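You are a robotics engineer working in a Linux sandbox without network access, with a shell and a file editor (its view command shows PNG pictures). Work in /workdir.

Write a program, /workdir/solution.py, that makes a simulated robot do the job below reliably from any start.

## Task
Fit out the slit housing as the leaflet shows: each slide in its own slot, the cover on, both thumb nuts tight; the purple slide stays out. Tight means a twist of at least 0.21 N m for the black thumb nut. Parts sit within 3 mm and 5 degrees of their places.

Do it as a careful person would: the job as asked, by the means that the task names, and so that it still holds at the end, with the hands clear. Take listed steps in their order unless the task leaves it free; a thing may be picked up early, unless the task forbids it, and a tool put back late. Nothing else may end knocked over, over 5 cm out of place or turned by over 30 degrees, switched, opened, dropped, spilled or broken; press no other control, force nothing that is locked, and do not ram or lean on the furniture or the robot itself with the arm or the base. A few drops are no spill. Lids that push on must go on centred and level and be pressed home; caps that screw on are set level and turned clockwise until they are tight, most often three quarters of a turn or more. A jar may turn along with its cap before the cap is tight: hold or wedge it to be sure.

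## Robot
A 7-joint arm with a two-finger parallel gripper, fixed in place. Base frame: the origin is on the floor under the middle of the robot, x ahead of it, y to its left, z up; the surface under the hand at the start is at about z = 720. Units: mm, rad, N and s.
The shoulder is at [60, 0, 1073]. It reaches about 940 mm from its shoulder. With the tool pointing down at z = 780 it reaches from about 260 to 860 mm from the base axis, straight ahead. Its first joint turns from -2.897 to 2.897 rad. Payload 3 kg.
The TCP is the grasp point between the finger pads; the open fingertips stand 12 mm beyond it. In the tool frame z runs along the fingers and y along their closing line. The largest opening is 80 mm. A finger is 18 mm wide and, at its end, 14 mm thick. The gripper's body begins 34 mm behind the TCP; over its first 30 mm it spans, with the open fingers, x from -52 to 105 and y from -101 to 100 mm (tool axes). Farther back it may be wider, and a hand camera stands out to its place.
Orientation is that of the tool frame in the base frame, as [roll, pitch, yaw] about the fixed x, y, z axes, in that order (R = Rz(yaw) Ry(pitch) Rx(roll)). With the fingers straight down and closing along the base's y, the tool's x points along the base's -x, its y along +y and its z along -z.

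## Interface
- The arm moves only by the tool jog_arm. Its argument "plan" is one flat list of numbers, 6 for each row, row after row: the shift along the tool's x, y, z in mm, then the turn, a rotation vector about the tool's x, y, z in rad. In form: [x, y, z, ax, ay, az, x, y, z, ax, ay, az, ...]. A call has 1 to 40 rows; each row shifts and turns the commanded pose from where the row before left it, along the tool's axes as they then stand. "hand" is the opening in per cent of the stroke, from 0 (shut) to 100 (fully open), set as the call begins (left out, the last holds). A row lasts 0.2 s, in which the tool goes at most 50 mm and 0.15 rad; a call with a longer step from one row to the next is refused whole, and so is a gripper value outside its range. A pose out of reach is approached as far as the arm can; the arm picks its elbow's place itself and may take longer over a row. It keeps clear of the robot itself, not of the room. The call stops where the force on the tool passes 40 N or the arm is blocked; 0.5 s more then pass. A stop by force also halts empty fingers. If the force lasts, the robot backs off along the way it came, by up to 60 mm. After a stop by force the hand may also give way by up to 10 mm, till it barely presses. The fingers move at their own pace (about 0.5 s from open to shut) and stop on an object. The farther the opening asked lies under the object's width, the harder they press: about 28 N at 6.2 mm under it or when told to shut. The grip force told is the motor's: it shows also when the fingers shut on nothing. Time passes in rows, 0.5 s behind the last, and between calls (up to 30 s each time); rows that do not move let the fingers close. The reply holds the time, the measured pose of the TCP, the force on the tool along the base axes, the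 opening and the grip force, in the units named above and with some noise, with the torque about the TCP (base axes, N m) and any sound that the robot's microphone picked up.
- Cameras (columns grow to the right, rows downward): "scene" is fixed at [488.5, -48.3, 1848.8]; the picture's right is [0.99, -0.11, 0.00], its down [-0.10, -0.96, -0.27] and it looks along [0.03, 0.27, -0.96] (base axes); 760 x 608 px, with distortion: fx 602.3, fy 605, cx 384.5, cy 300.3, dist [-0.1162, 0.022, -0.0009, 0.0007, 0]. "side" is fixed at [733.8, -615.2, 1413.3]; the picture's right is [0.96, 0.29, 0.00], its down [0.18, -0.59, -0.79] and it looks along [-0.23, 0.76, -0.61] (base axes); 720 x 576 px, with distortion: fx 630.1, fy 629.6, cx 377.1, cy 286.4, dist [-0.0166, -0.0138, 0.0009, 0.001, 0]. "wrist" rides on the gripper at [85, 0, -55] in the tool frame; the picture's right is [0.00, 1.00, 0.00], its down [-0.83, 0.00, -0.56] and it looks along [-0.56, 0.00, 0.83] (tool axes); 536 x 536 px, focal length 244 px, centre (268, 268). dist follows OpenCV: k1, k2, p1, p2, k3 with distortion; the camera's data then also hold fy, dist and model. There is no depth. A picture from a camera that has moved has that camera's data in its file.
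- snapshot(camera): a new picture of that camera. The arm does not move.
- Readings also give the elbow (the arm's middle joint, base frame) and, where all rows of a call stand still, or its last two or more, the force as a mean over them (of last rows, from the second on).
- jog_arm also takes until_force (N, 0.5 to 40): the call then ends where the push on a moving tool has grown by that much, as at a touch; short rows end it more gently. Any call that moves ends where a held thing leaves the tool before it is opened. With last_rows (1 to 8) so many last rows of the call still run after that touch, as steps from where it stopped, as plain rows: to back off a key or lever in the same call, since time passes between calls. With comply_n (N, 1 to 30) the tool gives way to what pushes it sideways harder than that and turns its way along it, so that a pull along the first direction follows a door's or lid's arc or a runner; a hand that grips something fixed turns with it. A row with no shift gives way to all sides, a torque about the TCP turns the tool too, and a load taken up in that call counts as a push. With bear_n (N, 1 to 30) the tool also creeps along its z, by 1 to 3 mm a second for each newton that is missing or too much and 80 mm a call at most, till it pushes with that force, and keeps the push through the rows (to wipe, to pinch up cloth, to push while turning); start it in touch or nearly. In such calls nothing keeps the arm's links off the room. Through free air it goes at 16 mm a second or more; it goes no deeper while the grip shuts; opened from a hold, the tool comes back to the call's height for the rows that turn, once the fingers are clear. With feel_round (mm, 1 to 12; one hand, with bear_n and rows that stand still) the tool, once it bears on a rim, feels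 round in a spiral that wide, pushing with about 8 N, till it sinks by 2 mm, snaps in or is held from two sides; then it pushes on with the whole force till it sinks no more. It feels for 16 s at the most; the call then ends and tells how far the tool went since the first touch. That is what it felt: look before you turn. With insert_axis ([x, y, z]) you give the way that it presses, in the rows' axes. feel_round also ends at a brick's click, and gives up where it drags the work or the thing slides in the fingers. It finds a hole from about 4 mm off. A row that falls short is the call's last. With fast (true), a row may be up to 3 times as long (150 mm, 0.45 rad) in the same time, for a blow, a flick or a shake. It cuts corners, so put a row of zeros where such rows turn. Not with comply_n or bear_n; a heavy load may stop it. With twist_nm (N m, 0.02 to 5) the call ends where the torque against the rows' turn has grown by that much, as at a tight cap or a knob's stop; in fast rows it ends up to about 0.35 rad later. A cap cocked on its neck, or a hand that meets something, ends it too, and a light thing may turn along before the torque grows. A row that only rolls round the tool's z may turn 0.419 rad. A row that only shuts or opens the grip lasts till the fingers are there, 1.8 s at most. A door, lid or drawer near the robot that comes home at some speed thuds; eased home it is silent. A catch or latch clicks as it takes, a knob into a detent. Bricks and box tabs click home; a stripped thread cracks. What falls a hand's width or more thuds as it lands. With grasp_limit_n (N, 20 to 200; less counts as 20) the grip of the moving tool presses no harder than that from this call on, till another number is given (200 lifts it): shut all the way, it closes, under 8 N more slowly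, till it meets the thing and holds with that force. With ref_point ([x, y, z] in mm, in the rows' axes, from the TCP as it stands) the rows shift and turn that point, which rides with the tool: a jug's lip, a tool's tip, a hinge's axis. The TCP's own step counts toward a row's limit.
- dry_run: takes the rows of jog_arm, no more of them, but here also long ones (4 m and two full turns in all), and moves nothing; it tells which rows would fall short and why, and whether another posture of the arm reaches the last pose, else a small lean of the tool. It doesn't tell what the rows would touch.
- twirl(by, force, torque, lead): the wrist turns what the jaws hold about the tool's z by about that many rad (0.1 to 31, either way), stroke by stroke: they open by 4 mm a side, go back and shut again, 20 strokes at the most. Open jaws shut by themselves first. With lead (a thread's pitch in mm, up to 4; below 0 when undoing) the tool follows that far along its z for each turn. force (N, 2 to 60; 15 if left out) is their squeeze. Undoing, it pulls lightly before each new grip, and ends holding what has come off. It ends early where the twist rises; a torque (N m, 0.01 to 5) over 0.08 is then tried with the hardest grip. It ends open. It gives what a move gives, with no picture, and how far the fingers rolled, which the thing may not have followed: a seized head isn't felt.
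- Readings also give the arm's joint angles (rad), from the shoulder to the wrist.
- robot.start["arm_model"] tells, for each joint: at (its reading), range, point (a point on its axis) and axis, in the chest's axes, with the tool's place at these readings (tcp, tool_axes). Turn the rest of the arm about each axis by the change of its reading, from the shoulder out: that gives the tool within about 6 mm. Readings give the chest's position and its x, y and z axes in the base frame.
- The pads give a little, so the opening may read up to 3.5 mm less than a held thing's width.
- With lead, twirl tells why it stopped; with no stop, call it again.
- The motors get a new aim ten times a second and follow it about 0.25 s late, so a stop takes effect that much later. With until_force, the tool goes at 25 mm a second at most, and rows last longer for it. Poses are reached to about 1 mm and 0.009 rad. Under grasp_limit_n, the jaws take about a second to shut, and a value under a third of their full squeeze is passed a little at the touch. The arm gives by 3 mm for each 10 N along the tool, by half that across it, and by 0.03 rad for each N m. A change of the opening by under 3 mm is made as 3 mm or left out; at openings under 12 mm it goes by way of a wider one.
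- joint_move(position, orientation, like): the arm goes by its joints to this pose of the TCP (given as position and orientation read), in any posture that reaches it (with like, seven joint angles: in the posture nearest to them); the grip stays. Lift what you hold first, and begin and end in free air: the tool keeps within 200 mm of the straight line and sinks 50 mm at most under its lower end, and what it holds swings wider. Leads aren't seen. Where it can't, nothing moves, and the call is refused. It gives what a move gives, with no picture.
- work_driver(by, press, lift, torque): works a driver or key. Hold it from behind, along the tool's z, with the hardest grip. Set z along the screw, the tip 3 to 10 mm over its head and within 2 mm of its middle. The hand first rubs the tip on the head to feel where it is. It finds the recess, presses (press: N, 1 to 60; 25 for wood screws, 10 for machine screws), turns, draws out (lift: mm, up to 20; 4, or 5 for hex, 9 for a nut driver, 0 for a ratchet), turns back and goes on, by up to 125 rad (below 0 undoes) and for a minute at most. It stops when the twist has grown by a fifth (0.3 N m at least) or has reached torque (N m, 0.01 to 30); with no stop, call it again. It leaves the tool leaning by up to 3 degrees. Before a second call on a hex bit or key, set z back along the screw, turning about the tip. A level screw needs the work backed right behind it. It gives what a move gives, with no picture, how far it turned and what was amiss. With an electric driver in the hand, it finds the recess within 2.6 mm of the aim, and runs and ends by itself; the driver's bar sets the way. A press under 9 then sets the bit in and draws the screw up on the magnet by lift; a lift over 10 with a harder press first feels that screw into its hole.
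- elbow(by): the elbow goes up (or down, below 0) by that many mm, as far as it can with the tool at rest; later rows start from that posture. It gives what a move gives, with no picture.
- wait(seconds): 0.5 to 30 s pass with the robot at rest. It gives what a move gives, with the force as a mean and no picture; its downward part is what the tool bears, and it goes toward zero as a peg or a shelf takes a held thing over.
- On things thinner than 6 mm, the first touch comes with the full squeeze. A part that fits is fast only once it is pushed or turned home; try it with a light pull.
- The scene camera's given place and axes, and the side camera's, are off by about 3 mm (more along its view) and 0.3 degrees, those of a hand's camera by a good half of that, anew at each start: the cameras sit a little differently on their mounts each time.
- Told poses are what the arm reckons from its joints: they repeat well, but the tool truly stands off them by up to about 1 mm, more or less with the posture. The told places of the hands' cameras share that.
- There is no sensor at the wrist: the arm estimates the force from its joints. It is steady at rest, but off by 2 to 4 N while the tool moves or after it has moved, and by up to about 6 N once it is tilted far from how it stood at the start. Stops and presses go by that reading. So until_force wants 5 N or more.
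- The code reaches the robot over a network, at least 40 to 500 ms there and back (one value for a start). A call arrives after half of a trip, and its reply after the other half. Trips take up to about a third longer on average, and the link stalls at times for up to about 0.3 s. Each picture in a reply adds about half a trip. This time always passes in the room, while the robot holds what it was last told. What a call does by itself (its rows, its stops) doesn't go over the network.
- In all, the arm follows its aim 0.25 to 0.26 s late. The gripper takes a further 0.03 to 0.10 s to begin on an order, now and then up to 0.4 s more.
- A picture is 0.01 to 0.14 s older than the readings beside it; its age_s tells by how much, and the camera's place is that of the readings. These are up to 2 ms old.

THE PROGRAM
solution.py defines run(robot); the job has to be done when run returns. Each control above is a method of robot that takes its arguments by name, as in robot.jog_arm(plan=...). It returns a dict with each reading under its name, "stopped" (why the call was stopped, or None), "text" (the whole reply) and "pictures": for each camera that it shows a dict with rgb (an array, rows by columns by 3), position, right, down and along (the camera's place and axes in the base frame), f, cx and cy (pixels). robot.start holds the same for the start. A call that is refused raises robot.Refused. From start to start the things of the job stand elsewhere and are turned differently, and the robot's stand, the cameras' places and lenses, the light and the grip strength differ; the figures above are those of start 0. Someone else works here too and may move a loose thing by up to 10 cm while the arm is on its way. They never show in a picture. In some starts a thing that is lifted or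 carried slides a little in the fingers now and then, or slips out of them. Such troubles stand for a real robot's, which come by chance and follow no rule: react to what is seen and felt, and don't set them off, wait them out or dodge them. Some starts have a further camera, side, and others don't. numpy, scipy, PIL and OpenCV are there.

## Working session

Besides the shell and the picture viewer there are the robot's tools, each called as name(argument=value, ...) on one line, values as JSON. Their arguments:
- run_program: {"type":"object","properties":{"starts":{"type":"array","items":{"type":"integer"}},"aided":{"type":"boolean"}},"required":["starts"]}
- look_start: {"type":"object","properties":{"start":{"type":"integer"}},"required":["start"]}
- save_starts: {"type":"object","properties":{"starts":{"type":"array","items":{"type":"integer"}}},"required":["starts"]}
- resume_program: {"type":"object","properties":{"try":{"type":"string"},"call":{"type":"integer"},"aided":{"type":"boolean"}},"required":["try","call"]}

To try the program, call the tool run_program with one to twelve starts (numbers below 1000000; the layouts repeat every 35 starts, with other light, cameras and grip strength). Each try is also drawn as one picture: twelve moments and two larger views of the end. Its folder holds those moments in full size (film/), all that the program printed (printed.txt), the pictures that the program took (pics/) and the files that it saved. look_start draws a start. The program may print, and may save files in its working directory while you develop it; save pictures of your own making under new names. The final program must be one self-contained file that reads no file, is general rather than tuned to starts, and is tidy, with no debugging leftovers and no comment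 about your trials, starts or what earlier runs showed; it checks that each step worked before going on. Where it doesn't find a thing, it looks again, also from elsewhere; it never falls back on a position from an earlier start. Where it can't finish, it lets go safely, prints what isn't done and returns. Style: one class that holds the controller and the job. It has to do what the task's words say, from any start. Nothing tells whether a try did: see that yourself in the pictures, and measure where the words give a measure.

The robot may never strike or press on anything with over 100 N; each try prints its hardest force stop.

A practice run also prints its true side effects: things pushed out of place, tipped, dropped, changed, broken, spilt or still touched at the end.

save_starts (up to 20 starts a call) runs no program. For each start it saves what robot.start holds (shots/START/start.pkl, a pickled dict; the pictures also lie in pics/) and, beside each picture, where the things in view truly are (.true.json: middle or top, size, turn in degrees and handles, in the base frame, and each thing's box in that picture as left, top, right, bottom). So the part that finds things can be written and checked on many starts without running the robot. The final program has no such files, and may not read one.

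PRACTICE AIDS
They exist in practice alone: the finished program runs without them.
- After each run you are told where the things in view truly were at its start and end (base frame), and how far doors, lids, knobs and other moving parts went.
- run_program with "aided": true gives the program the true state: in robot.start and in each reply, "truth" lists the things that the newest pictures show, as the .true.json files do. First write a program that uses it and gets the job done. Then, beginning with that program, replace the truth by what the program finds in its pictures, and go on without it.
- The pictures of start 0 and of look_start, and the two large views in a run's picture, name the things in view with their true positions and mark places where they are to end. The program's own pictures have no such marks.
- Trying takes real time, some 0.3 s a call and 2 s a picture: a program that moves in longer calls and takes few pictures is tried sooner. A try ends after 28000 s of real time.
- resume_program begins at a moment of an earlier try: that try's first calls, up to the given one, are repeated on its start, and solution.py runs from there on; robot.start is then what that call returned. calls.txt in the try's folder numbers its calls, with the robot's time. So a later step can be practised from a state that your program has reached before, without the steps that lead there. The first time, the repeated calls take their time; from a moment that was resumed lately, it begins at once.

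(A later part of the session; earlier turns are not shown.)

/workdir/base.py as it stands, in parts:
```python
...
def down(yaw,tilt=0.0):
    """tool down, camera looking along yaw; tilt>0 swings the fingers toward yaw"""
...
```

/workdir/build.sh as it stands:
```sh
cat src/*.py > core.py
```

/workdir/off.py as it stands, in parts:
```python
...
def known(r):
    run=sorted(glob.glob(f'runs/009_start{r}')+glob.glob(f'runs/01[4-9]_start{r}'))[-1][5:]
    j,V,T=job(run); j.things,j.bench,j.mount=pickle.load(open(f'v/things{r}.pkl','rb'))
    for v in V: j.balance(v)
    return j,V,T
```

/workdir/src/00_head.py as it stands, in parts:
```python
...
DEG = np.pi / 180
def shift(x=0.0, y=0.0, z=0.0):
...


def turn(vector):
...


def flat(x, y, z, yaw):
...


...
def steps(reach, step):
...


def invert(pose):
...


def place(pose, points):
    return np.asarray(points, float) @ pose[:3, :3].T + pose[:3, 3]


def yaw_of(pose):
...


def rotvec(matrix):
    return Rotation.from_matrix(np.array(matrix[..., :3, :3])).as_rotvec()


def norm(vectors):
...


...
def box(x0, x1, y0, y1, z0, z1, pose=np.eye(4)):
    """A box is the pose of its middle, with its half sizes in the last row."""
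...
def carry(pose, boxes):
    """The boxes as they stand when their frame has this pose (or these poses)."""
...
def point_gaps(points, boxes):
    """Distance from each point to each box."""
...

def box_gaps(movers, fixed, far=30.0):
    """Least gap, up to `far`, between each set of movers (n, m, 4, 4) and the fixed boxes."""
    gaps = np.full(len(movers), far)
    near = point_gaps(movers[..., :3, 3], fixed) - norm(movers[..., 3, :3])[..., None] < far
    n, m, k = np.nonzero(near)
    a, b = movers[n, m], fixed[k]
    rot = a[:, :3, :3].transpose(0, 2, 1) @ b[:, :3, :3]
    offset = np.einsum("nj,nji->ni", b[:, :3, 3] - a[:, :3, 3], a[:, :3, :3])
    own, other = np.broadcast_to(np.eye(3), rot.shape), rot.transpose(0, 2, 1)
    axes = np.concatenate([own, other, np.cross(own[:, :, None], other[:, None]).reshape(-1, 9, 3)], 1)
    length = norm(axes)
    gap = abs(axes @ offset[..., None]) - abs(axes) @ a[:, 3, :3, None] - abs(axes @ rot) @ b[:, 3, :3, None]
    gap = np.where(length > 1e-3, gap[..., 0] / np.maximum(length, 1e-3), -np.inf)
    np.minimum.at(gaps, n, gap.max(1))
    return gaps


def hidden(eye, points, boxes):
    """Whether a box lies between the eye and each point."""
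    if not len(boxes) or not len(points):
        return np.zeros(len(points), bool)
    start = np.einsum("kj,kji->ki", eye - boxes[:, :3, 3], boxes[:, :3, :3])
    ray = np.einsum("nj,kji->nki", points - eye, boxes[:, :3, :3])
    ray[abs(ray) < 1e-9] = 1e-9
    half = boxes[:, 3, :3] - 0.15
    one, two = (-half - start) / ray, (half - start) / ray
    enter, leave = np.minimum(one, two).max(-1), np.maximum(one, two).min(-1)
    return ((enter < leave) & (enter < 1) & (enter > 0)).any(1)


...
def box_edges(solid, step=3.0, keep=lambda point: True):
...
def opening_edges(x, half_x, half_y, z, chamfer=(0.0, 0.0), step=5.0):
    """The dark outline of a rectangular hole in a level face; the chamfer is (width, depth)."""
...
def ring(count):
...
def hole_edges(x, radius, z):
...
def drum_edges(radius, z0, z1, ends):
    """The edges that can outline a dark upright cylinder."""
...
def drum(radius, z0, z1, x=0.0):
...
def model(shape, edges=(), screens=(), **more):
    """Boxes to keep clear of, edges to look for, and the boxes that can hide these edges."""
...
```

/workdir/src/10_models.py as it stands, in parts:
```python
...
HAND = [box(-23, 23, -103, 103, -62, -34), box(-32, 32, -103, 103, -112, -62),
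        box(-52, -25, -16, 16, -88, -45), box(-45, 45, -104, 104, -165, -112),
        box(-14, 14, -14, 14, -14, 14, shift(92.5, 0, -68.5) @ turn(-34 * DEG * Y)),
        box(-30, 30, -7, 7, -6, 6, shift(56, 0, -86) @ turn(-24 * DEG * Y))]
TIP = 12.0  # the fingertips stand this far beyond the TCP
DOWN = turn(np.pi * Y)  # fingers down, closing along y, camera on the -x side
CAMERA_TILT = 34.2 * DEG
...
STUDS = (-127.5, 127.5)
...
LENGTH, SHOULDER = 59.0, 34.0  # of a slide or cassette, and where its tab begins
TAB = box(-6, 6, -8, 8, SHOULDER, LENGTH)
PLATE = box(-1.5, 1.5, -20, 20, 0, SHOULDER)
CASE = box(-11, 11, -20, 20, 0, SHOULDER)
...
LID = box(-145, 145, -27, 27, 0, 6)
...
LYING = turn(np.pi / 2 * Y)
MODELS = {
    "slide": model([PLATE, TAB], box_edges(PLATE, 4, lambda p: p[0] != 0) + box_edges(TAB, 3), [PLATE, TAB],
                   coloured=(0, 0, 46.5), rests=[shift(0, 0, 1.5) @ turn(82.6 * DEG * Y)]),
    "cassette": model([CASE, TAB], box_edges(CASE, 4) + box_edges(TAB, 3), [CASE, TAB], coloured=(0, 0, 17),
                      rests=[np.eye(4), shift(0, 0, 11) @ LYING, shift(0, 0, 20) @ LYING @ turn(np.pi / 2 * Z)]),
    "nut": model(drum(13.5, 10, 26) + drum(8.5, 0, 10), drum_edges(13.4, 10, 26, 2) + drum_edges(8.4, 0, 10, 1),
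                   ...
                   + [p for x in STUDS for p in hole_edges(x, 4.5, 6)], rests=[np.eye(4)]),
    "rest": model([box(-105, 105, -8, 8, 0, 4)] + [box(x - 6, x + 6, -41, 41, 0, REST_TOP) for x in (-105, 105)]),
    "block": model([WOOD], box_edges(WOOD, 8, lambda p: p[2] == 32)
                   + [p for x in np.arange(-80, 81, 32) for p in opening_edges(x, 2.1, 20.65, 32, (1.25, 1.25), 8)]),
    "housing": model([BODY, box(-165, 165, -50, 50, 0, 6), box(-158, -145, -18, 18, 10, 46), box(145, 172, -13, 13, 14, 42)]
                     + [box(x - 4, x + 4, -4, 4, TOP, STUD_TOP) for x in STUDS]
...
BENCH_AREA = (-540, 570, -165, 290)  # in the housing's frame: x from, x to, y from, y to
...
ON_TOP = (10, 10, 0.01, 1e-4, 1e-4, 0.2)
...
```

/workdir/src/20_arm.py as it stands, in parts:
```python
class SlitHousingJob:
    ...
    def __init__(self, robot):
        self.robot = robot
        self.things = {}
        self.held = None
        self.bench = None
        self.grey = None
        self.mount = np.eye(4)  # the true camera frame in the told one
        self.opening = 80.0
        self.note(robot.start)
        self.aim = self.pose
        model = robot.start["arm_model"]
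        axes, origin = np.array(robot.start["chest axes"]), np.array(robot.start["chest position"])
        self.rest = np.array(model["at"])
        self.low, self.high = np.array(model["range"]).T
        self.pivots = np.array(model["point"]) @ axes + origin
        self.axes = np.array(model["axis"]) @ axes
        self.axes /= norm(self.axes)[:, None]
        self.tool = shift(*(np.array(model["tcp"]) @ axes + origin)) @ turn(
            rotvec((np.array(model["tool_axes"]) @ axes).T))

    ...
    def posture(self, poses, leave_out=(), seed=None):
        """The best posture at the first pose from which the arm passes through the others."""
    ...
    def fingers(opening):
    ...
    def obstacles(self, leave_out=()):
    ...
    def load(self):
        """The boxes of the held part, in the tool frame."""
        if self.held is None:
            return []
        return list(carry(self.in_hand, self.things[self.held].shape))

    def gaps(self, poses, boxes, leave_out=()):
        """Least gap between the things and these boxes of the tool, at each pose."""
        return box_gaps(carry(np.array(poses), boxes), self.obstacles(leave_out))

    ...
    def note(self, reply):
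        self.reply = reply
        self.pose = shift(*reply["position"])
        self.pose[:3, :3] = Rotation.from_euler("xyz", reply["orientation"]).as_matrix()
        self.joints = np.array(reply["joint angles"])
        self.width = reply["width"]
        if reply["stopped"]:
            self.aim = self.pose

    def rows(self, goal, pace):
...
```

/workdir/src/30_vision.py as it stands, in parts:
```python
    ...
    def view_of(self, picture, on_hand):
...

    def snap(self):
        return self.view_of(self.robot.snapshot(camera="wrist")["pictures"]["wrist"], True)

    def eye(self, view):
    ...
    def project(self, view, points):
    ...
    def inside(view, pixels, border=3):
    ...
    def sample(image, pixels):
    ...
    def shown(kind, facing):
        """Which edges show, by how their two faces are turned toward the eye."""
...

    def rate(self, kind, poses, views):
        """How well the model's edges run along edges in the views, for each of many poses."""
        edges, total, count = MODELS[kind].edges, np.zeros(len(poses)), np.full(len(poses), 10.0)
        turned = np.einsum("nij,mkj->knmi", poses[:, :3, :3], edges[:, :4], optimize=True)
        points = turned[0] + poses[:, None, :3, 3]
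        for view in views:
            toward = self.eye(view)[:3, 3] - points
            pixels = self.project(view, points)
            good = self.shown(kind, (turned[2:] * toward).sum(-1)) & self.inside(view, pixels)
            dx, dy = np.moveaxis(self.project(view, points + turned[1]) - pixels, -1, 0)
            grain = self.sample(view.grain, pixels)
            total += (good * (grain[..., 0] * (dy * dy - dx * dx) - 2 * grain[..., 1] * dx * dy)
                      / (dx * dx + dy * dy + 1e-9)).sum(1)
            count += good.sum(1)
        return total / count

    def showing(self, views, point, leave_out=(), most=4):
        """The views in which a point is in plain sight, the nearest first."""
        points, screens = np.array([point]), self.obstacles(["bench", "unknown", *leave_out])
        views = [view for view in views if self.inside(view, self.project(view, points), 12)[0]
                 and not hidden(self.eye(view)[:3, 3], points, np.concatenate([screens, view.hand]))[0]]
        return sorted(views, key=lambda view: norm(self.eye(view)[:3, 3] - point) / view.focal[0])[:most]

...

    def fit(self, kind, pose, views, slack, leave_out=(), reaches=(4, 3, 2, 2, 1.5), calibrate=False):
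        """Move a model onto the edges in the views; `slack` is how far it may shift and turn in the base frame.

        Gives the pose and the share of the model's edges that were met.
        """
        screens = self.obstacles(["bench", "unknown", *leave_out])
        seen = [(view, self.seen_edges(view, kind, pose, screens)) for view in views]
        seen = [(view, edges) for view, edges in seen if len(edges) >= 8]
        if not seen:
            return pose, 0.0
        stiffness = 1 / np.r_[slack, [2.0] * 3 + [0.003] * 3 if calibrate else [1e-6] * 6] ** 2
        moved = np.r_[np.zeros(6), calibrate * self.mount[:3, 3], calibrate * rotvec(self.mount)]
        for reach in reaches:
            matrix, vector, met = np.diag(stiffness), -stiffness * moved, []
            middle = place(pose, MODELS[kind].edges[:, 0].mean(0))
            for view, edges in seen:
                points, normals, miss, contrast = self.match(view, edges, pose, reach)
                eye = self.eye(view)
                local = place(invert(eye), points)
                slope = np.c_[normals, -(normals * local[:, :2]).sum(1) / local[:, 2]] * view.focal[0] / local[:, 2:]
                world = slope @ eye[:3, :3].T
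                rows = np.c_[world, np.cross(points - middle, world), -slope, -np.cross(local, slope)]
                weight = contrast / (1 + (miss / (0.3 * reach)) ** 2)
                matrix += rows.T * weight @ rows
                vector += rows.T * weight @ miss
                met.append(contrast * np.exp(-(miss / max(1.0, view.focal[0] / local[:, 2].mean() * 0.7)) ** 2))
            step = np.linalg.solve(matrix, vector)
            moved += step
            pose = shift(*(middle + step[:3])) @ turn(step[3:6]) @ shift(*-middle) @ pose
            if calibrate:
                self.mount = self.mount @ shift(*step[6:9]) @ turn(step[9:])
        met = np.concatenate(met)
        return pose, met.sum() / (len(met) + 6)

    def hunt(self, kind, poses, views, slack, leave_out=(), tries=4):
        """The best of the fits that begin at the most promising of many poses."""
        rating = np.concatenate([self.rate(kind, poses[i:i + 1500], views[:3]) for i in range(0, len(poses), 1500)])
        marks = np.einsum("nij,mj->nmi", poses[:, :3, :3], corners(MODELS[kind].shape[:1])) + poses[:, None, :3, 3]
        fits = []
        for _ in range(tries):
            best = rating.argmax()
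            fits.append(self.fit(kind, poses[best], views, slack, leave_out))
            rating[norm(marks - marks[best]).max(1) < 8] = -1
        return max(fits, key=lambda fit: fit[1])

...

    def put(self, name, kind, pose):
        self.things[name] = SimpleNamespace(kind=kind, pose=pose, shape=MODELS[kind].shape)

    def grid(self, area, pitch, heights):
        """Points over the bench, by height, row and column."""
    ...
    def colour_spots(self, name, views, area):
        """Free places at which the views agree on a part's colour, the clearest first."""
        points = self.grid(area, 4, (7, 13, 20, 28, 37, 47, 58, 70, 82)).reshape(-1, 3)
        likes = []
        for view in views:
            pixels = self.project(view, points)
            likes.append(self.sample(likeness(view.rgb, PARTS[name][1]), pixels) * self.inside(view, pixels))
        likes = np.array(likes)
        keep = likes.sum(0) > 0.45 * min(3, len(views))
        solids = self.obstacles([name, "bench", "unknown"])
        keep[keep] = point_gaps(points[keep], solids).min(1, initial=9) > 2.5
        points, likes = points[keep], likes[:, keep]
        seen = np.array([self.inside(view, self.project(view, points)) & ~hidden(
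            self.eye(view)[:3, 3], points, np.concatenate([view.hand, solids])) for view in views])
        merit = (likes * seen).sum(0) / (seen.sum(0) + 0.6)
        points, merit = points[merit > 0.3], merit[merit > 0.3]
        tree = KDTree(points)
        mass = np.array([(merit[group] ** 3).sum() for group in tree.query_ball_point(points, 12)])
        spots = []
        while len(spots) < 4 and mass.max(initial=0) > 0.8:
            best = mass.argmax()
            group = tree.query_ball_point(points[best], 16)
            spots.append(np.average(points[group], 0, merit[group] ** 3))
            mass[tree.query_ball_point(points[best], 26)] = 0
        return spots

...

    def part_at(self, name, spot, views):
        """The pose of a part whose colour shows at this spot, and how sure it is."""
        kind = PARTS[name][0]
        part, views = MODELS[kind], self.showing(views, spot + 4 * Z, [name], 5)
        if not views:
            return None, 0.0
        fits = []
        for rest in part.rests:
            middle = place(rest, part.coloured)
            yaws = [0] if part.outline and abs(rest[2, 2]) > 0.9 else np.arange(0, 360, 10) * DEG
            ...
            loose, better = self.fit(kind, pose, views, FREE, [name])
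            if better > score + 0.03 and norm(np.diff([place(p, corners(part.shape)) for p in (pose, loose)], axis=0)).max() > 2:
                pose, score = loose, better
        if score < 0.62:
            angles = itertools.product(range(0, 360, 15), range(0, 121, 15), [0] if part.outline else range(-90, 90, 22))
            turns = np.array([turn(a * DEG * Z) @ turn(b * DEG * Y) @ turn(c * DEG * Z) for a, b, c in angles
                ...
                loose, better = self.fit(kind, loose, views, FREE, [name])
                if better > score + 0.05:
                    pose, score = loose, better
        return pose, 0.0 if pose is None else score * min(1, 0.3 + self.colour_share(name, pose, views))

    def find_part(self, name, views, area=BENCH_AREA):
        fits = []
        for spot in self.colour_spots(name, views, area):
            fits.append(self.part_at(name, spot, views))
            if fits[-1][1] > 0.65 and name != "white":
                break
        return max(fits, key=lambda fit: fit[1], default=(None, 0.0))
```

```bash
cd /workdir; rm -rf runs/013_start9/pics runs/014_start9/pics; sed -i "s/01\[4-9\]_start/01[5-6]_start/" off.py t3.py; python3 - <<'E'
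s=open('src/00_head.py').read()
a=s.index('def box_gaps'); b=s.index('def hidden')
s=s[:a]+'''def box_gaps(movers, fixed, offsets=((0, 0, 0),), far=25.0):
    """Least gap, up to `far`, between the fixed boxes and each set of movers (n, m, 4, 4) at each offset."""
    offsets = np.array(offsets, float)
    gaps = np.full((len(movers), len(offsets)), far)
    reach = norm(movers[..., 3, :3])[..., None] + norm(offsets - offsets.mean(0)).max() + far
    n, m, k = np.nonzero(point_gaps(movers[..., :3, 3] + offsets.mean(0), fixed) < reach)
    a, b = movers[n, m], fixed[k]
    own, other = a[:, :3, :3].transpose(0, 2, 1), b[:, :3, :3].transpose(0, 2, 1)
    axes = np.concatenate([own, other, np.cross(own[:, :, None], other[:, None]).reshape(-1, 9, 3)], 1)
    length = norm(axes)[..., None]
    axes = axes / np.maximum(length, 1e-3)
    radius = abs(axes @ a[:, :3, :3]) @ a[:, 3, :3, None] + abs(axes @ b[:, :3, :3]) @ b[:, 3, :3, None]
    gap = abs(axes @ (b[:, :3, 3:] - a[:, :3, 3:] - offsets.T)) - np.where(length > 1e-3, radius, np.inf)
    np.minimum.at(gaps, n, gap.max(1))
    return gaps


'''+s[b:]
s=s.replace('''def place(pose, points):''','''def raised(pose, height):
    return shift(0, 0, height) @ pose


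def place(pose, points):''')
open('src/00_head.py','w').write(s)

s=open('src/20_arm.py').read()
s=s.replace("return box_gaps(carry(np.array(poses), boxes), self.obstacles(leave_out))","return box_gaps(carry(np.array(poses), boxes), self.obstacles(leave_out))[:, 0]")
s=s.replace('''        return list(carry(self.in_hand, self.things[self.held].shape))''','''        return list(carry(self.in_hand, self.things[self.held].shape))''')
s=s.replace('''        if reply["stopped"]:
            self.aim = self.pose
''','''        if reply["stopped"] or "out of reach" in reply["text"]:
            self.aim = self.pose
        if self.held and self.width < self.held_width - 4:
            name = self.let_go()
            raise RuntimeError(f"the {name} slipped out of the fingers")

    def let_go(self):
        """Book the held part as lying where the hand has it, until a look tells better."""
        name, self.held = self.held, None
        self.things[name].pose = self.pose @ self.in_hand
        self.things[name].sure = False
        return name
''')
s=s.replace('''        self.held = None
        self.bench''','''        self.held = None  # the name of the part in the hand
        self.in_hand = np.eye(4)  # its pose in the tool frame
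        self.held_width = 0.0
        self.views = []
        self.bench''')
open('src/20_arm.py','w').write(s)

s=open('src/30_vision.py').read()
a=s.index('    def rate(self'); b=s.index('    def showing')
s=s[:a]+'''    def rate(self, kind, poses, views):
        """How well the model's edges run along edges in the views, for each of many poses."""
        edges, total, count = MODELS[kind].edges, np.zeros(len(poses)), np.full(len(poses), 5.0)
        edges = edges[::max(1, len(edges) // 70), :4].transpose(1, 2, 0).astype(np.float32)
        for view in views:
            local = (invert(self.eye(view)) @ poses).astype(np.float32)
            points, along, *faces = local[:, :3, :3] @ edges[:, None]
            points = points + local[:, :3, 3:]
            plane = points[:, :2] / np.maximum(points[:, 2:], 1)
            pixels = plane.transpose(0, 2, 1) * np.float32(view.focal) + np.float32(view.centre)
            good = self.shown(kind, -(np.array(faces) * points).sum(2)) & self.inside(view, pixels)
            dx, dy = (along[:, :2] - plane * along[:, 2:]).transpose(1, 0, 2)
            grain = self.sample(view.grain, pixels)
            total += (good * (grain[..., 0] * (dy * dy - dx * dx) - 2 * grain[..., 1] * dx * dy)
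                      / (dx * dx + dy * dy + 1e-9)).sum(1)
            count += good.sum(1)
        return total / count

'''+s[b:]
s=s.replace('''    def snap(self):
        return self.view_of(self.robot.snapshot(camera="wrist")["pictures"]["wrist"], True)
''','''    def snap(self):
        return self.view_of(self.robot.snapshot(camera="wrist")["pictures"]["wrist"], True)
''')
s=s.replace('''    def fit(self, kind, pose, views, slack, leave_out=(), reaches=(4, 3, 2, 2, 1.5), calibrate=False):
        """Move a model onto the edges in the views; `slack` is how far it may shift and turn in the base frame.
''','''    def fit(self, kind, pose, views, slack, leave_out=(), reaches=(4, 3, 2, 2, 1.5), calibrate=False, frame=None):
        """Move a model onto the edges in the views; `slack` is how far it may shift and turn in the frame.
''')
s=s.replace('''            middle = place(pose, MODELS[kind].edges[:, 0].mean(0))
''','')
s=s.replace('''        for reach in reaches:
''','''        if frame is None:
            frame = shift(*place(pose, MODELS[kind].edges[:, 0].mean(0)))
        for reach in reaches:
''')
s=s.replace('''                world = slope @ eye[:3, :3].T
                rows = np.c_[world, np.cross(points - middle, world), -slope, -np.cross(local, slope)]''','''                push = slope @ eye[:3, :3].T @ frame[:3, :3]
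                rows = np.c_[push, np.cross(place(invert(frame), points), push), -slope, -np.cross(local, slope)]''')
s=s.replace('''            pose = shift(*(middle + step[:3])) @ turn(step[3:6]) @ shift(*-middle) @ pose
''','''            pose = frame @ shift(*step[:3]) @ turn(step[3:6]) @ invert(frame) @ pose
''')
s=s.replace('''    def hunt(self, kind, poses, views, slack, leave_out=(), tries=4):''','''    def hunt(self, kind, poses, views, slack, leave_out=(), tries=4, frame=None):''')
s=s.replace('''fits.append(self.fit(kind, poses[best], views, slack, leave_out))''','''fits.append(self.fit(kind, poses[best], views, slack, leave_out, frame=frame))''')
s=s.replace('''        self.things[name] = SimpleNamespace(kind=kind, pose=pose, shape=MODELS[kind].shape)
''','''        self.things[name] = SimpleNamespace(kind=kind, pose=pose, shape=MODELS[kind].shape, sure=True, views=views)
''').replace('def put(self, name, kind, pose):','def put(self, name, kind, pose, views=()):')
s=s.replace('''        seen = np.array([self.inside(view, self.project(view, points)) & ~hidden(
            self.eye(view)[:3, 3], points, np.concatenate([view.hand, solids])) for view in views])
        merit = (likes * seen).sum(0) / (seen.sum(0) + 0.6)
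''','''        seen = np.zeros(likes.shape, bool)
        for i, view in enumerate(views):
            eye = self.eye(view)[:3, 3]
            seen[i] = self.inside(view, self.project(view, points)) & ~hidden(eye, points, np.concatenate([view.hand, solids]))
            if name == "white":  # shiny things behind the place can look as white
                likes[i] *= 1 - 0.45 * hidden(eye, 2 * points - eye, solids)
        merit = (likes * seen).sum(0) / (seen.sum(0) + 0.6)
''')
s=s.replace('while len(spots) < 4 and mass','while len(spots) < (24 if name == "white" else 4) and mass')
s=s.replace('''    def part_at(self, name, spot, views):
        """The pose of a part whose colour shows at this spot, and how sure it is."""''','''    def part_at(self, name, spot, views, any_pose):
        """The pose of a part whose colour shows at this spot, and how sure it is."""''')
s=s.replace('''            if better > score + 0.03 and norm''','''            if better > score + (0.03 if kind == "slide" else 0.15) and norm''')
s=s.replace('''        if score < 0.62:
''','''        if score < 0.55 and any_pose:
''')
s=s.replace('''                if better > score + 0.05:
''','''                if better > score + (0.05 if kind == "slide" else 0.12):
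''')
a=s.index('    def find_part')
s=s[:a]+'''    def find_part(self, name, views, area=BENCH_AREA):
        fits = [(None, 0.0)]
        for rank, spot in enumerate(self.colour_spots(name, views, area)):
            fits.append(self.part_at(name, spot, views, rank < 3 or spot[2] > self.bench[2, 3] + 30))
            if max(score for _, score in fits) > 0.55 and (name != "white" or rank > 1):
                break
        return max(fits, key=lambda fit: fit[1])
'''
open('src/30_vision.py','w').write(s)
E
sh build.sh; export OMP_NUM_THREADS=1 OPENBLAS_NUM_THREADS=1; (python3 t3.py 0 1 2 3 4 5 > v/o1.txt 2>&1 & python3 t3.py 6 7 8 9 10 11 > v/o2.txt 2>&1; wait); cat v/o1.txt v/o2.txt
```

```text
0 4s 21s H 0.84 | L 0.70 31,97,-0 | blo 0.83 0.3 | cov 0.75 1.3 | red 0.73 0.6 | gre 0.66 0.2/t78vs77 | blu 0.72 0.6/t86vs83 | pur 0.64 0.4 | nut 0.76 0.4 | nut 0.75 0.5 | yel 0.68 0.8 | cas 0.68 0.9 | cas 0.59 1.0 | whi 0.64 0.9
1 5s 27s H 0.84 | L 0.72 30,97,-0 | blo 0.81 ? | cov 0.85 0.8 | red 0.64 1.5/t13vs14 | gre 0.64 1.2 | blu 0.70 1.2 | pur 0.69 ? | nut 0.79 0.9 | nut 0.75 0.6 | yel 0.69 0.5 | cas 0.69 0.2 | cas 0.65 0.5 | whi 0.70 1.0
2 6s 32s H 0.81 | L 0.66 -2,70,4 | blo 0.79 1.4 | cov 0.78 1.6 | red 0.54 1.7 | gre 0.64 2.0/t84vs81 | blu 0.52 1.6 | pur 0.64 1.9 | nut 0.70 1.6 | nut 0.59 1.7 | yel 0.64 1.1/t83vs81 | cas 0.66 1.1 | cas 0.51 1.5 | whi 0.73 2.0
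3 5s 25s H 0.76 | L 0.65 38,80,-2 | blo 0.79 0.4 | cov 0.80 0.8 | red 0.62 0.5 | gre 0.57 1.4 | blu 0.69 0.5/t91vs90 | pur 0.68 1.1 | nut 0.65 0.1 | nut 0.65 0.5 | yel 0.63 0.4 | cas 0.57 1.3 | cas 0.56 0.8 | whi 0.64 0.9
4 5s 25s H 0.82 | L 0.67 30,97,-0 | blo 0.80 ? | cov 0.72 0.7 | red 0.62 0.7 | gre 0.63 0.6 | blu 0.71 0.5 | pur 0.66 ? | nut 0.71 0.5 | nut 0.69 0.5 | yel 0.70 1.1/t94vs93 | cas 0.62 0.4 | cas 0.59 0.8 | whi 0.71 1.1/t90vs90
5 5s 27s H 0.84 | L 0.62 37,54,1 | blo 0.82 ? | cov 0.84 1.2 | red 0.65 0.9 | gre 0.66 0.6 | blu 0.67 1.3 | pur 0.74 ? | nut 0.71 0.8 | nut 0.72 0.8 | yel 0.70 1.0 | cas 0.61 0.9 | cas 0.63 1.5 | whi 0.67 1.0
6 4s 21s H 0.83 | L 0.68 30,97,-0 | blo 0.76 0.6 | cov 0.81 0.5 | red 0.69 0.4/t91vs90 | gre 0.58 0.5 | blu 0.56 0.9 | pur 0.70 0.5 | nut 0.66 0.7 | nut 0.63 0.6 | yel 0.71 0.6 | cas 0.63 0.5 | cas 0.59 0.6 | whi 0.68 0.2
7 5s 25s H 0.84 | L 0.66 41,77,-5 | blo 0.78 1.0 | cov 0.82 0.7 | red 0.64 1.1 | gre 0.65 1.4 | blu 0.67 1.2/t12vs12 | pur 0.66 1.5 | nut 0.68 0.5 | nut 0.69 1.2 | yel 0.60 1.0 | cas 0.64 1.0 | cas 0.62 1.0 | whi 0.67 0.6
8 5s 30s H 0.81 | L 0.66 30,97,-0 | blo 0.78 ? | cov 0.85 1.0 | red 0.66 1.2/t77vs76 | gre 0.62 0.8 | blu 0.68 1.1 | pur 0.61 ? | nut 0.66 0.8 | nut 0.68 0.6 | yel 0.41 0.8/t91vs90 | cas 0.51 1.2 | cas 0.53 1.5 | whi 0.74 1.0/t90vs89
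9 5s 30s H 0.76 | L 0.66 30,97,-0 | blo 0.79 1.1 | cov 0.82 0.8 | red 0.62 1.4/t86vs83 | gre 0.66 1.0/t96vs94 | blu 0.59 0.7 | pur 0.63 1.0 | nut 0.63 0.8 | nut 0.72 4.2/t8vs0!!! | yel 0.68 0.8 | cas 0.61 0.3 | cas 0.53 0.3 | whi 0.66 0.9
10 5s 25s H 0.82 | L 0.71 30,97,-0 | blo 0.80 ? | cov 0.87 0.9 | red 0.60 0.8 | gre 0.64 0.9 | blu 0.69 1.1 | pur 0.69 1.1 | nut 0.74 0.8 | nut 0.73 0.9 | yel 0.68 0.9 | cas 0.65 0.9 | cas 0.67 0.9 | whi 0.72 0.8/t91vs91
11 5s 25s H 0.86 | L 0.72 30,97,-0 | blo 0.80 0.2 | cov 0.84 0.4 | red 0.70 0.5/t90vs89 | gre 0.57 0.9/t89vs90 | blu 0.72 0.5 | pur 0.67 0.8 | nut 0.73 0.7 | nut 0.64 0.8 | yel 0.58 0.7 | cas 0.64 0.6 | cas 0.72 0.6 | whi 0.71 0.4
```

```bash
cd /workdir; python3 - <<'E'
s=open('src/10_models.py').read()
a=s.index('MODELS = {'); b=s.index('    "rest": model')
s=s[:a]+'''KNOB = box(-7, 7, -13.3, 13.3, 12, 26)

# A part also has: the middle of its coloured piece; the ways it rests on the bench; its handles, as a box, the
# axis to close along and a cost; the turns about z that leave it alike; how far above its seat it first can
# touch; how far it may slide into its seat by itself; and how far the tool may lean there.
MODELS = {
    "slide": model(
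        [PLATE, TAB], box_edges(PLATE, 4, lambda p: p[0] != 0) + box_edges(TAB, 3), [PLATE, TAB],
        coloured=(0, 0, 46.5), rests=[shift(0, 0, 1.5) @ turn(82.6 * DEG * Y)], spins=[0], entry=34, fall=22, lean=56,
        handles=[(TAB, 1, 0), (TAB, 0, 0.3), (PLATE, 1, 0.5), (TAB, 2, 0.7), (box(-1.5, 1.5, -8, 8, 0, LENGTH), 2, 0.7)]),
    "cassette": model(
        [CASE, TAB], box_edges(CASE, 4) + box_edges(TAB, 3), [CASE, TAB],
        coloured=(0, 0, 17), rests=[np.eye(4), shift(0, 0, 11) @ LYING, shift(0, 0, 20) @ LYING @ turn(np.pi / 2 * Z)],
        spins=[0], entry=34, fall=20, lean=56,
        handles=[(TAB, 0, 0), (TAB, 1, 0), (CASE, 1, 0.8), (box(-6, 6, -8, 8, 0, LENGTH), 2, 1.0)]),
    "nut": model(
        drum(13.5, 10, 26) + drum(8.5, 0, 10), drum_edges(13.4, 10, 26, 2) + drum_edges(8.4, 0, 10, 1),
        drum(12, 10.5, 25.5), outline=True,
        coloured=(0, 0, 15), rests=[np.eye(4), shift(0, 0, 13.5) @ LYING, shift(0, 0, 26) @ turn(np.pi * Y)],
        spins=range(0, 180, 15), entry=14, fall=0, lean=4, handles=[(KNOB, 1, 0)]),
    "cover": model(
        [LID], box_edges(LID, 8, lambda p: p[2] == 6) + opening_edges(0, 91, 10, 6, step=8)
        + [p for x in STUDS for p in hole_edges(x, 4.7, 6)],
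        coloured=(0, 0, 3), rests=[np.eye(4)], spins=[0], entry=25, fall=3, lean=40,
        handles=[(box(x - 9, x + 9, -27, 27, 0, 6), 1, abs(x) / 50) for x in (0, -30, 30, -60, 60)]),
'''+s[b:]
s=s.replace('''box(-158, -145, -18, 18, 10, 46), box(145, 172, -13, 13, 14, 42)]''','''box(-158, 158, -18, 18, 10, 46), box(145, 172, -13, 13, 14, 42)]''')
s+='''IN_GRIP = (3, 0.7, 3, 0.015, 0.08, 0.015)

LIFT = 72.0  # this far over a grip, the fingers are clear of all that stands on the bench
TWIST = 0.38  # asked of a nut: well over the 0.21 N m that make it tight
PITCH = 1.25  # of the studs' thread

# The camera's places for a survey, looking straight down: x, y, height and half turns, in the housing's frame.
SURVEY = [(-390, 120, 270, 0), (-330, -20, 290, 0), (-190, 30, 300, 0), (-50, 10, 290, 0), (100, 10, 290, 0),
          (330, 10, 300, 1), (190, 10, 300, 1), (50, 10, 290, 1), (-100, 10, 290, 1)]
SECOND_SURVEY = [(-230, -70, 260, 1), (-400, 10, 260, 1), (-450, 170, 260, 0), (-340, 190, 280, 0), (-260, 70, 280, 0),
                 (-110, -60, 250, 0), (20, 40, 280, 0), (150, -60, 250, 0), (290, -50, 260, 1), (410, 70, 260, 1)]
'''
open('src/10_models.py','w').write(s)

open('src/40_plan.py','w').write('''
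    # ------------------------------------------------------------ planning

    def grips(self, name, pose):
        """The ways to turn the hand to a part that has this pose, the likeliest first."""
        part, found = MODELS[self.things[name].kind], []
        for spin, (handle, axis, cost), pitch, flip in itertools.product(
                part.spins, part.handles, range(0, 360, 5), (0, np.pi)):
            order = [(axis + 2) % 3, axis, (axis + 1) % 3]
            face = shift(*handle[:3, 3])
            face[:3, :3] = handle[:3, order]
            spin, tool = turn(spin * DEG * Z), face @ turn(pitch * DEG * Y) @ turn(flip * Z)
            lean = lean_of(pose @ spin @ tool)
            if lean < 56 * DEG:
                found.append(SimpleNamespace(spin=spin, at=pose @ spin, face=face, half=handle[3, order], tool=tool,
                                             guess=cost + 0.25 * lean + 0.3 * lean ** 2, cost=None, joints=None))
        return sorted(found, key=lambda grip: grip.guess)

    def settle(self, name, grip, leave_out=()):
        """Find where the pads sit best on the handle, how wide to open, and the arm's posture; else no cost is set."""
        grip.cost = np.inf
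        thing, tool = self.things[name], grip.at @ grip.tool
        closing = tool[:3, 1]
        along = np.cross(closing, Z) / norm(np.cross(closing, Z))
        offsets = np.array([a * along + b * np.cross(along, closing) for a in steps(12, 2) for b in np.arange(-8, 24, 0.75)])
        pads = (PAD @ tool[:3, :3].T + offsets[:, None]) @ (grip.at @ grip.face)[:3, :3]
        area = 4 * np.clip((grip.half - abs(pads)) / 2 + 0.5, 0, 1)[..., ::2].prod(-1).sum(1)
        offsets, area = offsets[area > 30], area[area > 30]
        solids = self.obstacles([name, *leave_out])
        own = carry(grip.at, thing.shape + [box(-145, 145, -40, 40, -20, -2)] * (thing.kind == "cover"))
        body = box_gaps(carry([tool], HAND), np.concatenate([solids, own]), offsets)[0]
        if body.max() < 2:
            return
        options = []
        for play, extra in ((7, 0), (4.5, 0.15), (2.5, 0.5)):
            opening = 2 * (grip.half[1] + play)
            tips = box_gaps(carry([tool], self.fingers(opening)), solids, offsets)[0]
            shut = box_gaps(carry([tool], self.fingers(2 * grip.half[1] + 3)), np.concatenate([solids, own]), offsets)[0]
            cost = extra + 40 / area + 0.5 * np.exp(0.7 - tips) + 0.8 * np.exp((2 - body) / 3) + 0.01 * abs(offsets @ along)
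            cost[(np.minimum(tips, shut) < 0.7) | (body < 2)] = np.inf
            options.append((cost.min(), opening, raised(shift(*offsets[cost.argmin()]) @ tool, 0)))
        cost, grip.opening, tool = min(options, key=lambda option: option[0])
        if cost == np.inf:
            return
        rises = np.arange(3, LIFT, 4)[:, None] * Z
        if (box_gaps(carry([tool], HAND + self.fingers(grip.opening)), solids, rises).min() < 0.7
                or box_gaps(carry([grip.at], thing.shape), solids, rises[1:]).min() < -2.5):
            return
        grip.tool = invert(grip.at) @ tool
        grip.joints, strain = self.posture([raised(tool, LIFT), raised(tool, LIFT / 2), tool], [name])
        grip.cost = grip.guess + cost + strain

    def placing(self, name, in_hand, opening, target, seat):
        """How the hand can leave a part at the target: the height at which it lets go, the posture and the cost."""
        part, tool = MODELS[self.things[name].kind], target @ invert(in_hand)
        if lean_of(tool) > (part.lean if seat else 56) * DEG:
            return None
        heights, solids = np.arange(0, LIFT, 1.0), self.obstacles([name])
        body, tips = [box_gaps(carry([tool], boxes), solids, heights[:, None] * Z)[0]
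                      for boxes in (HAND, self.fingers(opening))]
        height = heights[(body < 5) | (tips < 0.5 + seat)].max(initial=-1) + 1
        if height > (part.fall if seat else 2):
            return None
        key = tuple(np.round(raised(tool, height)[:3] * (30, 30, 30, 0.3)).flat)
        if key not in self.postures:
            self.postures[key] = self.posture([raised(tool, LIFT), raised(tool, LIFT / 2), raised(tool, height)], [name])
        joints, strain = self.postures[key]
        if joints is None:
            return None
        return SimpleNamespace(target=target, height=height, joints=joints,
                               cost=strain + 0.015 * height + 0.2 * lean_of(tool))

    def best_placing(self, name, in_hand, opening, targets, seat):
        found = [self.placing(name, in_hand, opening, target, seat) for target in targets]
        return min(filter(None, found), key=lambda placing: placing.cost, default=None)

    def plan(self, name, grips, targets=None, seat=True, leave_out=(), enough=6):
        """The best of the grips with which the part can be taken and, if there are targets, be left at one."""
        limit = (MODELS[self.things[name].kind].lean if seat else 56) * DEG
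        found = []
        for grip in grips:
            if found and (len(found) >= enough or grip.guess + 0.4 > min(cost for cost, _ in found)):
                break
            if targets is not None and min(lean_of(target @ grip.tool) for target in targets) > limit:
                continue
            if grip.cost is None:
                self.settle(name, grip, leave_out)
            if grip.cost == np.inf:
                continue
            if targets is None:
                found.append((grip.cost, grip))
            elif placing := self.best_placing(name, invert(grip.tool), grip.opening, targets, seat):
                found.append((grip.cost + placing.cost, grip))
        cost, grip = min(found, key=lambda item: item[0], default=(np.inf, None))
        return grip, cost

    def seats(self, name):
        """The poses in which a part is in its place."""
        count = 8 if self.things[name].kind == "nut" else 2
        return [self.bench @ flat(*self.places[name], 2 * np.pi * i / count) for i in range(count)]

    def free_spots(self, name):
        """Open places on the bench within easy reach, the best first."""
        points = self.grid(BENCH_AREA, 15, [0]).reshape(-1, 3)
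        room = point_gaps(points + 8 * Z, self.obstacles([name, "bench"])).min(1)
        bare = np.zeros(len(points))
        for offset in [0 * X] + [42 * out for out in ring(8)]:
            seen = np.zeros(len(points), bool)
            for view in self.views:
                pixels = self.project(view, points + offset)
                colour = self.sample(view.rgb, pixels)
                seen |= (self.inside(view, pixels) & (abs(colour - 1).max(1) < 0.17) & (np.ptp(colour, axis=1) < 0.08)
                         & ~hidden(self.eye(view)[:3, 3], points + offset, view.hand))
            bare += seen
        reach = norm(points[:, :2] - self.pivots[0, :2])
        cost = (abs(reach - 540) / 150 + 60 / np.clip(room, 1, 120) + norm(points - self.things[name].pose[:3, 3]) / 600
                + 100 * ((room < 48) | (bare < 9)))
        spots = []
        while len(spots) < 10 and cost.min() < 100:
            spots.append(points[cost.argmin()])
            cost[norm(points - spots[-1]) < 55] = np.inf
        return spots

    def layovers(self, name):
        """Sets of like poses in which a part could be laid down to be taken anew."""
        part = MODELS[self.things[name].kind]
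        spots = self.free_spots(name)
        for rest, spot in itertools.product(part.rests[:2], spots):
            spins = np.arange(0, 360, 30 if part.outline else 180) * DEG
            for yaw in [0] if part.outline and rest[2, 2] > 0.9 else np.arange(0, 180 if rest[2, 2] > 0.9 else 360, 30):
                pose = flat(*spot, yaw_of(self.bench) + yaw * DEG) @ shift(*-place(rest, 25 * Z)[:2]) @ rest
                yield [pose @ turn(spin * Z) for spin in spins]

    def layover(self, name, can_reach):
        """The best layover that `can_reach` prices, and from which the part can go on to its seat."""
        found, spare = [], None
        for targets in self.layovers(name):
            choice, cost = can_reach(targets)
            if choice is None:
                continue
            if spare is None and abs(targets[0][2, 2] - self.things[name].pose[2, 2]) > 0.5:
                spare = choice, targets
            grip, onward = self.plan(name, self.grips(name, targets[0]), self.seats(name), enough=2)
            if grip is not None:
                found.append((cost + onward, choice, targets))
                if onward < 1.6 or len(found) == 4:
                    break
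        return min(found, key=lambda item: item[0])[1:] if found else spare
''')

s=open('src/00_head.py').read()
s=s.replace('''def rotvec(matrix):''','''def lean_of(tool):
    """The angle between the fingers and straight down."""
    return np.arccos(np.clip(-tool[2, 2], -1, 1))


def rotvec(matrix):''')
open('src/00_head.py','w').write(s)
s=open('src/10_models.py').read()
s=s.replace('''DOWN = turn''','''PAD = np.array([(x, 0, z) for x in range(-8, 9, 2) for z in range(-9, 12, 2)], float)
DOWN = turn''')
open('src/10_models.py','w').write(s)
s=open('src/20_arm.py').read()
s=s.replace('''        self.views = []
''','''        self.views = []
        self.places = {}  # where each part belongs, in the housing's frame, in the leaflet's order
        self.postures = {}
''')
open('src/20_arm.py','w').write(s)
s=open('src/30_vision.py').read()
s=s.replace('''        return pose, 0.0 if pose is None else''','''        if part.outline and pose is not None and pose[2, 2] > 0.94 and abs(pose[2, 3] - self.bench[2, 3]) < 5:
            pose = self.fit(kind, flat(*place(pose, 15 * Z)[:2], self.bench[2, 3], 0), views, ON_TOP, [name])[0]
        return pose, 0.0 if pose is None else''')
open('src/30_vision.py','w').write(s)
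E
sh build.sh; cat > t4.py <<'E'
from off import *
import time,sys
PL={'first cassette':(-81.5,0,16),'second cassette':(81.5,0,16),'yellow':(-48,0,16),'green':(-24,0,16),'red':(0,0,16),'blue':(24,0,16),'white':(48,0,16),'cover':(0,0,50),'first nut':(-127.5,0,56),'second nut':(127.5,0,56)}
def desc(j,n,g):
    T=g.at@g.tool; return f"w{2*g.half[1]:.0f} o{g.opening:.0f} l{lean_of(T)/DEG:.0f} c{g.cost:.1f}"
for r in sys.argv[1:]:
    j,V,T=known(r); j.views=V; j.places=PL; t=time.time(); out=[]
    for n in PL:
        t0=time.time(); G=j.grips(n,j.things[n].pose); g,c=j.plan(n,G,j.seats(n))
        if g: out.append(f'{n[:3]} {desc(j,n,g)}/{c:.1f}')
        else:
            g,c=j.plan(n,G)
            if g is None: out.append(f'{n[:3]} NOPICK {place(invert(j.bench),j.things[n].pose[:3,3]).round()}')
            else:
                L=j.layover(n,lambda t:j.plan(n,G,t,False,enough=2))
                out.append(f'{n[:3]} STAGE '+(desc(j,n,L[0])+str(place(invert(j.bench),L[1][0][:3,3]).round()) if L else 'NONE'))
        if time.time()-t0>3: out[-1]+=f' ({time.time()-t0:.0f}s)'
        j.things[n].pose=j.seats(n)[0]
    print(r,f'{time.time()-t:.0f}s',' | '.join(out),flush=True)
E
export OMP_NUM_THREADS=1 OPENBLAS_NUM_THREADS=1; (python3 t4.py 0 1 2 3 4 5 > v/o1.txt 2>&1 & python3 t4.py 6 7 8 9 10 11 > v/o2.txt 2>&1; wait); cat v/o1.txt v/o2.txt
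```

```text
0 18s fir w16 o30 l20 c0.5/0.6 | sec w12 o26 l0 c0.1/0.1 | yel w16 o30 l28 c0.6/1.0 | gre STAGE w16 o30 l2 c0.9[-516.  -27.    1.] | red w16 o30 l48 c1.7/2.1 | blu w16 o30 l31 c1.5/2.0 | whi STAGE w16 o30 l3 c1.2[-273.  114.    2.] (6s) | cov w54 o68 l0 c0.4/0.4 | fir w27 o41 l0 c0.3/0.3 | sec w27 o41 l0 c0.3/0.3
1 11s fir w12 o26 l0 c0.1/0.1 | sec w12 o26 l0 c0.1/0.1 | yel STAGE w16 o30 l7 c1.7[-505.  -90.    1.] | gre STAGE w16 o30 l2 c0.5[-505.  -90.    1.] | red w16 o30 l2 c0.3/0.4 | blu STAGE w16 o30 l52 c3.3[-505.  -90.    1.] | whi STAGE w16 o30 l2 c0.3[-505.  -90.    1.] | cov w54 o68 l5 c0.7/0.8 | fir w27 o41 l0 c0.3/0.3 | sec w27 o41 l0 c0.2/0.2
2 15s fir w12 o26 l0 c0.3/0.3 | sec w12 o26 l0 c0.1/0.1 | yel STAGE w16 o30 l2 c0.8[200. -30.   2.] | gre STAGE w16 o21 l17 c3.0[200. -30.   2.] | red w16 o30 l38 c1.9/2.3 | blu STAGE w25 o39 l9 c3.3[-369. -102.    1.] (6s) | whi w16 o30 l38 c1.2/1.7 | cov w54 o68 l0 c0.4/0.4 | fir w27 o41 l0 c0.2/0.2 | sec w27 o41 l0 c0.3/0.3
3 31s fir w12 o26 l0 c0.1/0.1 | sec w12 o26 l0 c0.4/0.4 | yel STAGE w16 o30 l2 c1.4[255.  10.   1.] (6s) | gre w16 o30 l29 c1.2/1.7 | red STAGE w16 o30 l8 c0.4[-219.   93.    2.] (7s) | blu STAGE w25 o39 l2 c2.5[255.  10.   1.] (9s) | whi w16 o30 l38 c1.7/2.1 | cov w54 o68 l0 c0.4/0.4 | fir w27 o41 l0 c0.6/0.6 | sec w27 o41 l0 c0.5/0.5
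4 27s fir w12 o26 l0 c0.1/0.1 | sec w16 o30 l0 c0.2/0.2 | yel STAGE w25 o39 l4 c2.3[ 410. -135.    2.] (4s) | gre NOPICK [-303.  203.    1.] (3s) | red STAGE w25 o39 l7 c1.5[-324. -108.    1.] (9s) | blu STAGE w16 o30 l12 c1.0[-325. -105.    2.] | whi STAGE w16 o30 l16 c1.1[ -69. -123.    1.] (6s) | cov w54 o68 l5 c0.9/0.9 | fir w27 o41 l0 c0.3/0.3 | sec w27 o41 l0 c0.4/0.4
5 297s fir w12 o26 l0 c0.1/0.1 | sec w16 o30 l30 c0.6/1.0 (4s) | yel STAGE w16 o30 l2 c0.3[-288.  -84.    1.] (11s) | gre STAGE w16 o30 l2 c0.3[-279.  -93.    1.] (8s) | red STAGE w16 o30 l2 c0.3[-350.  -90.    1.] (8s) | blu STAGE w25 o39 l9 c1.7[-279.  -93.    1.] (7s) | whi STAGE w25 o39 l7 c1.5[-279.  -93.    1.] (7s) | cov STAGE NONE (250s) | fir w27 o41 l0 c0.2/0.2 | sec w27 o41 l0 c0.2/0.2
6 34s fir w12 o26 l0 c0.1/0.1 | sec w12 o26 l0 c0.2/0.2 | yel w16 o30 l30 c1.4/1.8 | gre w16 o30 l28 c0.7/1.2 | red STAGE w16 o30 l8 c0.6[ 135. -110.    1.] (8s) | blu w16 o30 l28 c0.9/1.3 | whi w16 o30 l43 c1.3/1.6 | cov w54 o68 l20 c0.9/1.0 | fir w27 o41 l0 c0.5/0.5 | sec STAGE w27 o41 l30 c2.8[ 180. -135.    0.] (16s)
7 10s fir w12 o26 l0 c0.1/0.1 | sec w12 o26 l0 c0.1/0.1 | yel w16 o30 l28 c1.3/1.8 | gre w16 o30 l28 c0.8/1.3 | red w16 o30 l53 c1.6/2.0 | blu w16 o30 l3 c0.2/0.3 | whi w16 o30 l43 c1.2/1.5 | cov w54 o68 l0 c1.8/1.8 | fir w27 o41 l0 c0.3/0.3 | sec w27 o41 l0 c0.4/0.4
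8 34s fir w12 o26 l0 c0.2/0.2 | sec w16 o30 l0 c0.2/0.2 | yel STAGE w25 o39 l1 c2.0[ 111. -123.    1.] (7s) | gre STAGE w16 o30 l2 c0.9[ 111. -123.    1.] (6s) | red NOPICK [102.  84.   2.] | blu STAGE w16 o30 l7 c1.8[-369. -117.    2.] (5s) | whi STAGE w25 o39 l1 c2.3[ 111. -123.    1.] (7s) | cov w54 o68 l35 c1.4/1.6 | fir w27 o41 l0 c0.5/0.5 | sec w27 o41 l0 c0.3/0.3
9 11s fir w12 o26 l0 c0.1/0.1 | sec w12 o26 l0 c0.1/0.1 | yel w16 o30 l29 c2.3/2.7 | gre STAGE w16 o30 l16 c1.0[200.  15.   2.] | red w16 o30 l36 c1.7/2.2 | blu w16 o30 l28 c1.6/2.1 | whi STAGE w25 o39 l7 c1.5[-505.  -90.    2.] | cov w54 o68 l0 c0.4/0.4 | fir w27 o41 l0 c0.5/0.5 | sec w27 o41 l8 c0.3/0.3
10 18s fir w12 o26 l0 c0.3/0.3 | sec w12 o26 l0 c0.1/0.1 | yel w16 o30 l28 c0.8/1.2 | gre NOPICK [-261.  206.    1.] | red STAGE w16 o30 l2 c0.3[-350. -105.    2.] (7s) | blu w16 o30 l28 c0.9/1.4 | whi STAGE w25 o39 l7 c2.2[ 170. -150.    1.] | cov w54 o68 l5 c0.4/0.4 | fir w27 o41 l0 c0.4/0.4 | sec w27 o41 l0 c0.3/0.3
11 28s fir w16 o30 l0 c0.2/0.2 | sec w12 o26 l0 c0.1/0.1 | yel w16 o25 l43 c1.5/1.9 | gre STAGE w25 o39 l5 c2.1[-507.  -51.    2.] (4s) | red STAGE w25 o39 l7 c1.9[-495.  -55.    2.] (5s) | blu w16 o30 l43 c1.7/2.0 | whi STAGE w25 o39 l7 c1.5[  -0. -110.    1.] (8s) | cov w54 o68 l35 c2.9/3.0 (7s) | fir w27 o41 l0 c0.4/0.4 | sec w27 o41 l0 c0.2/0.2
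```

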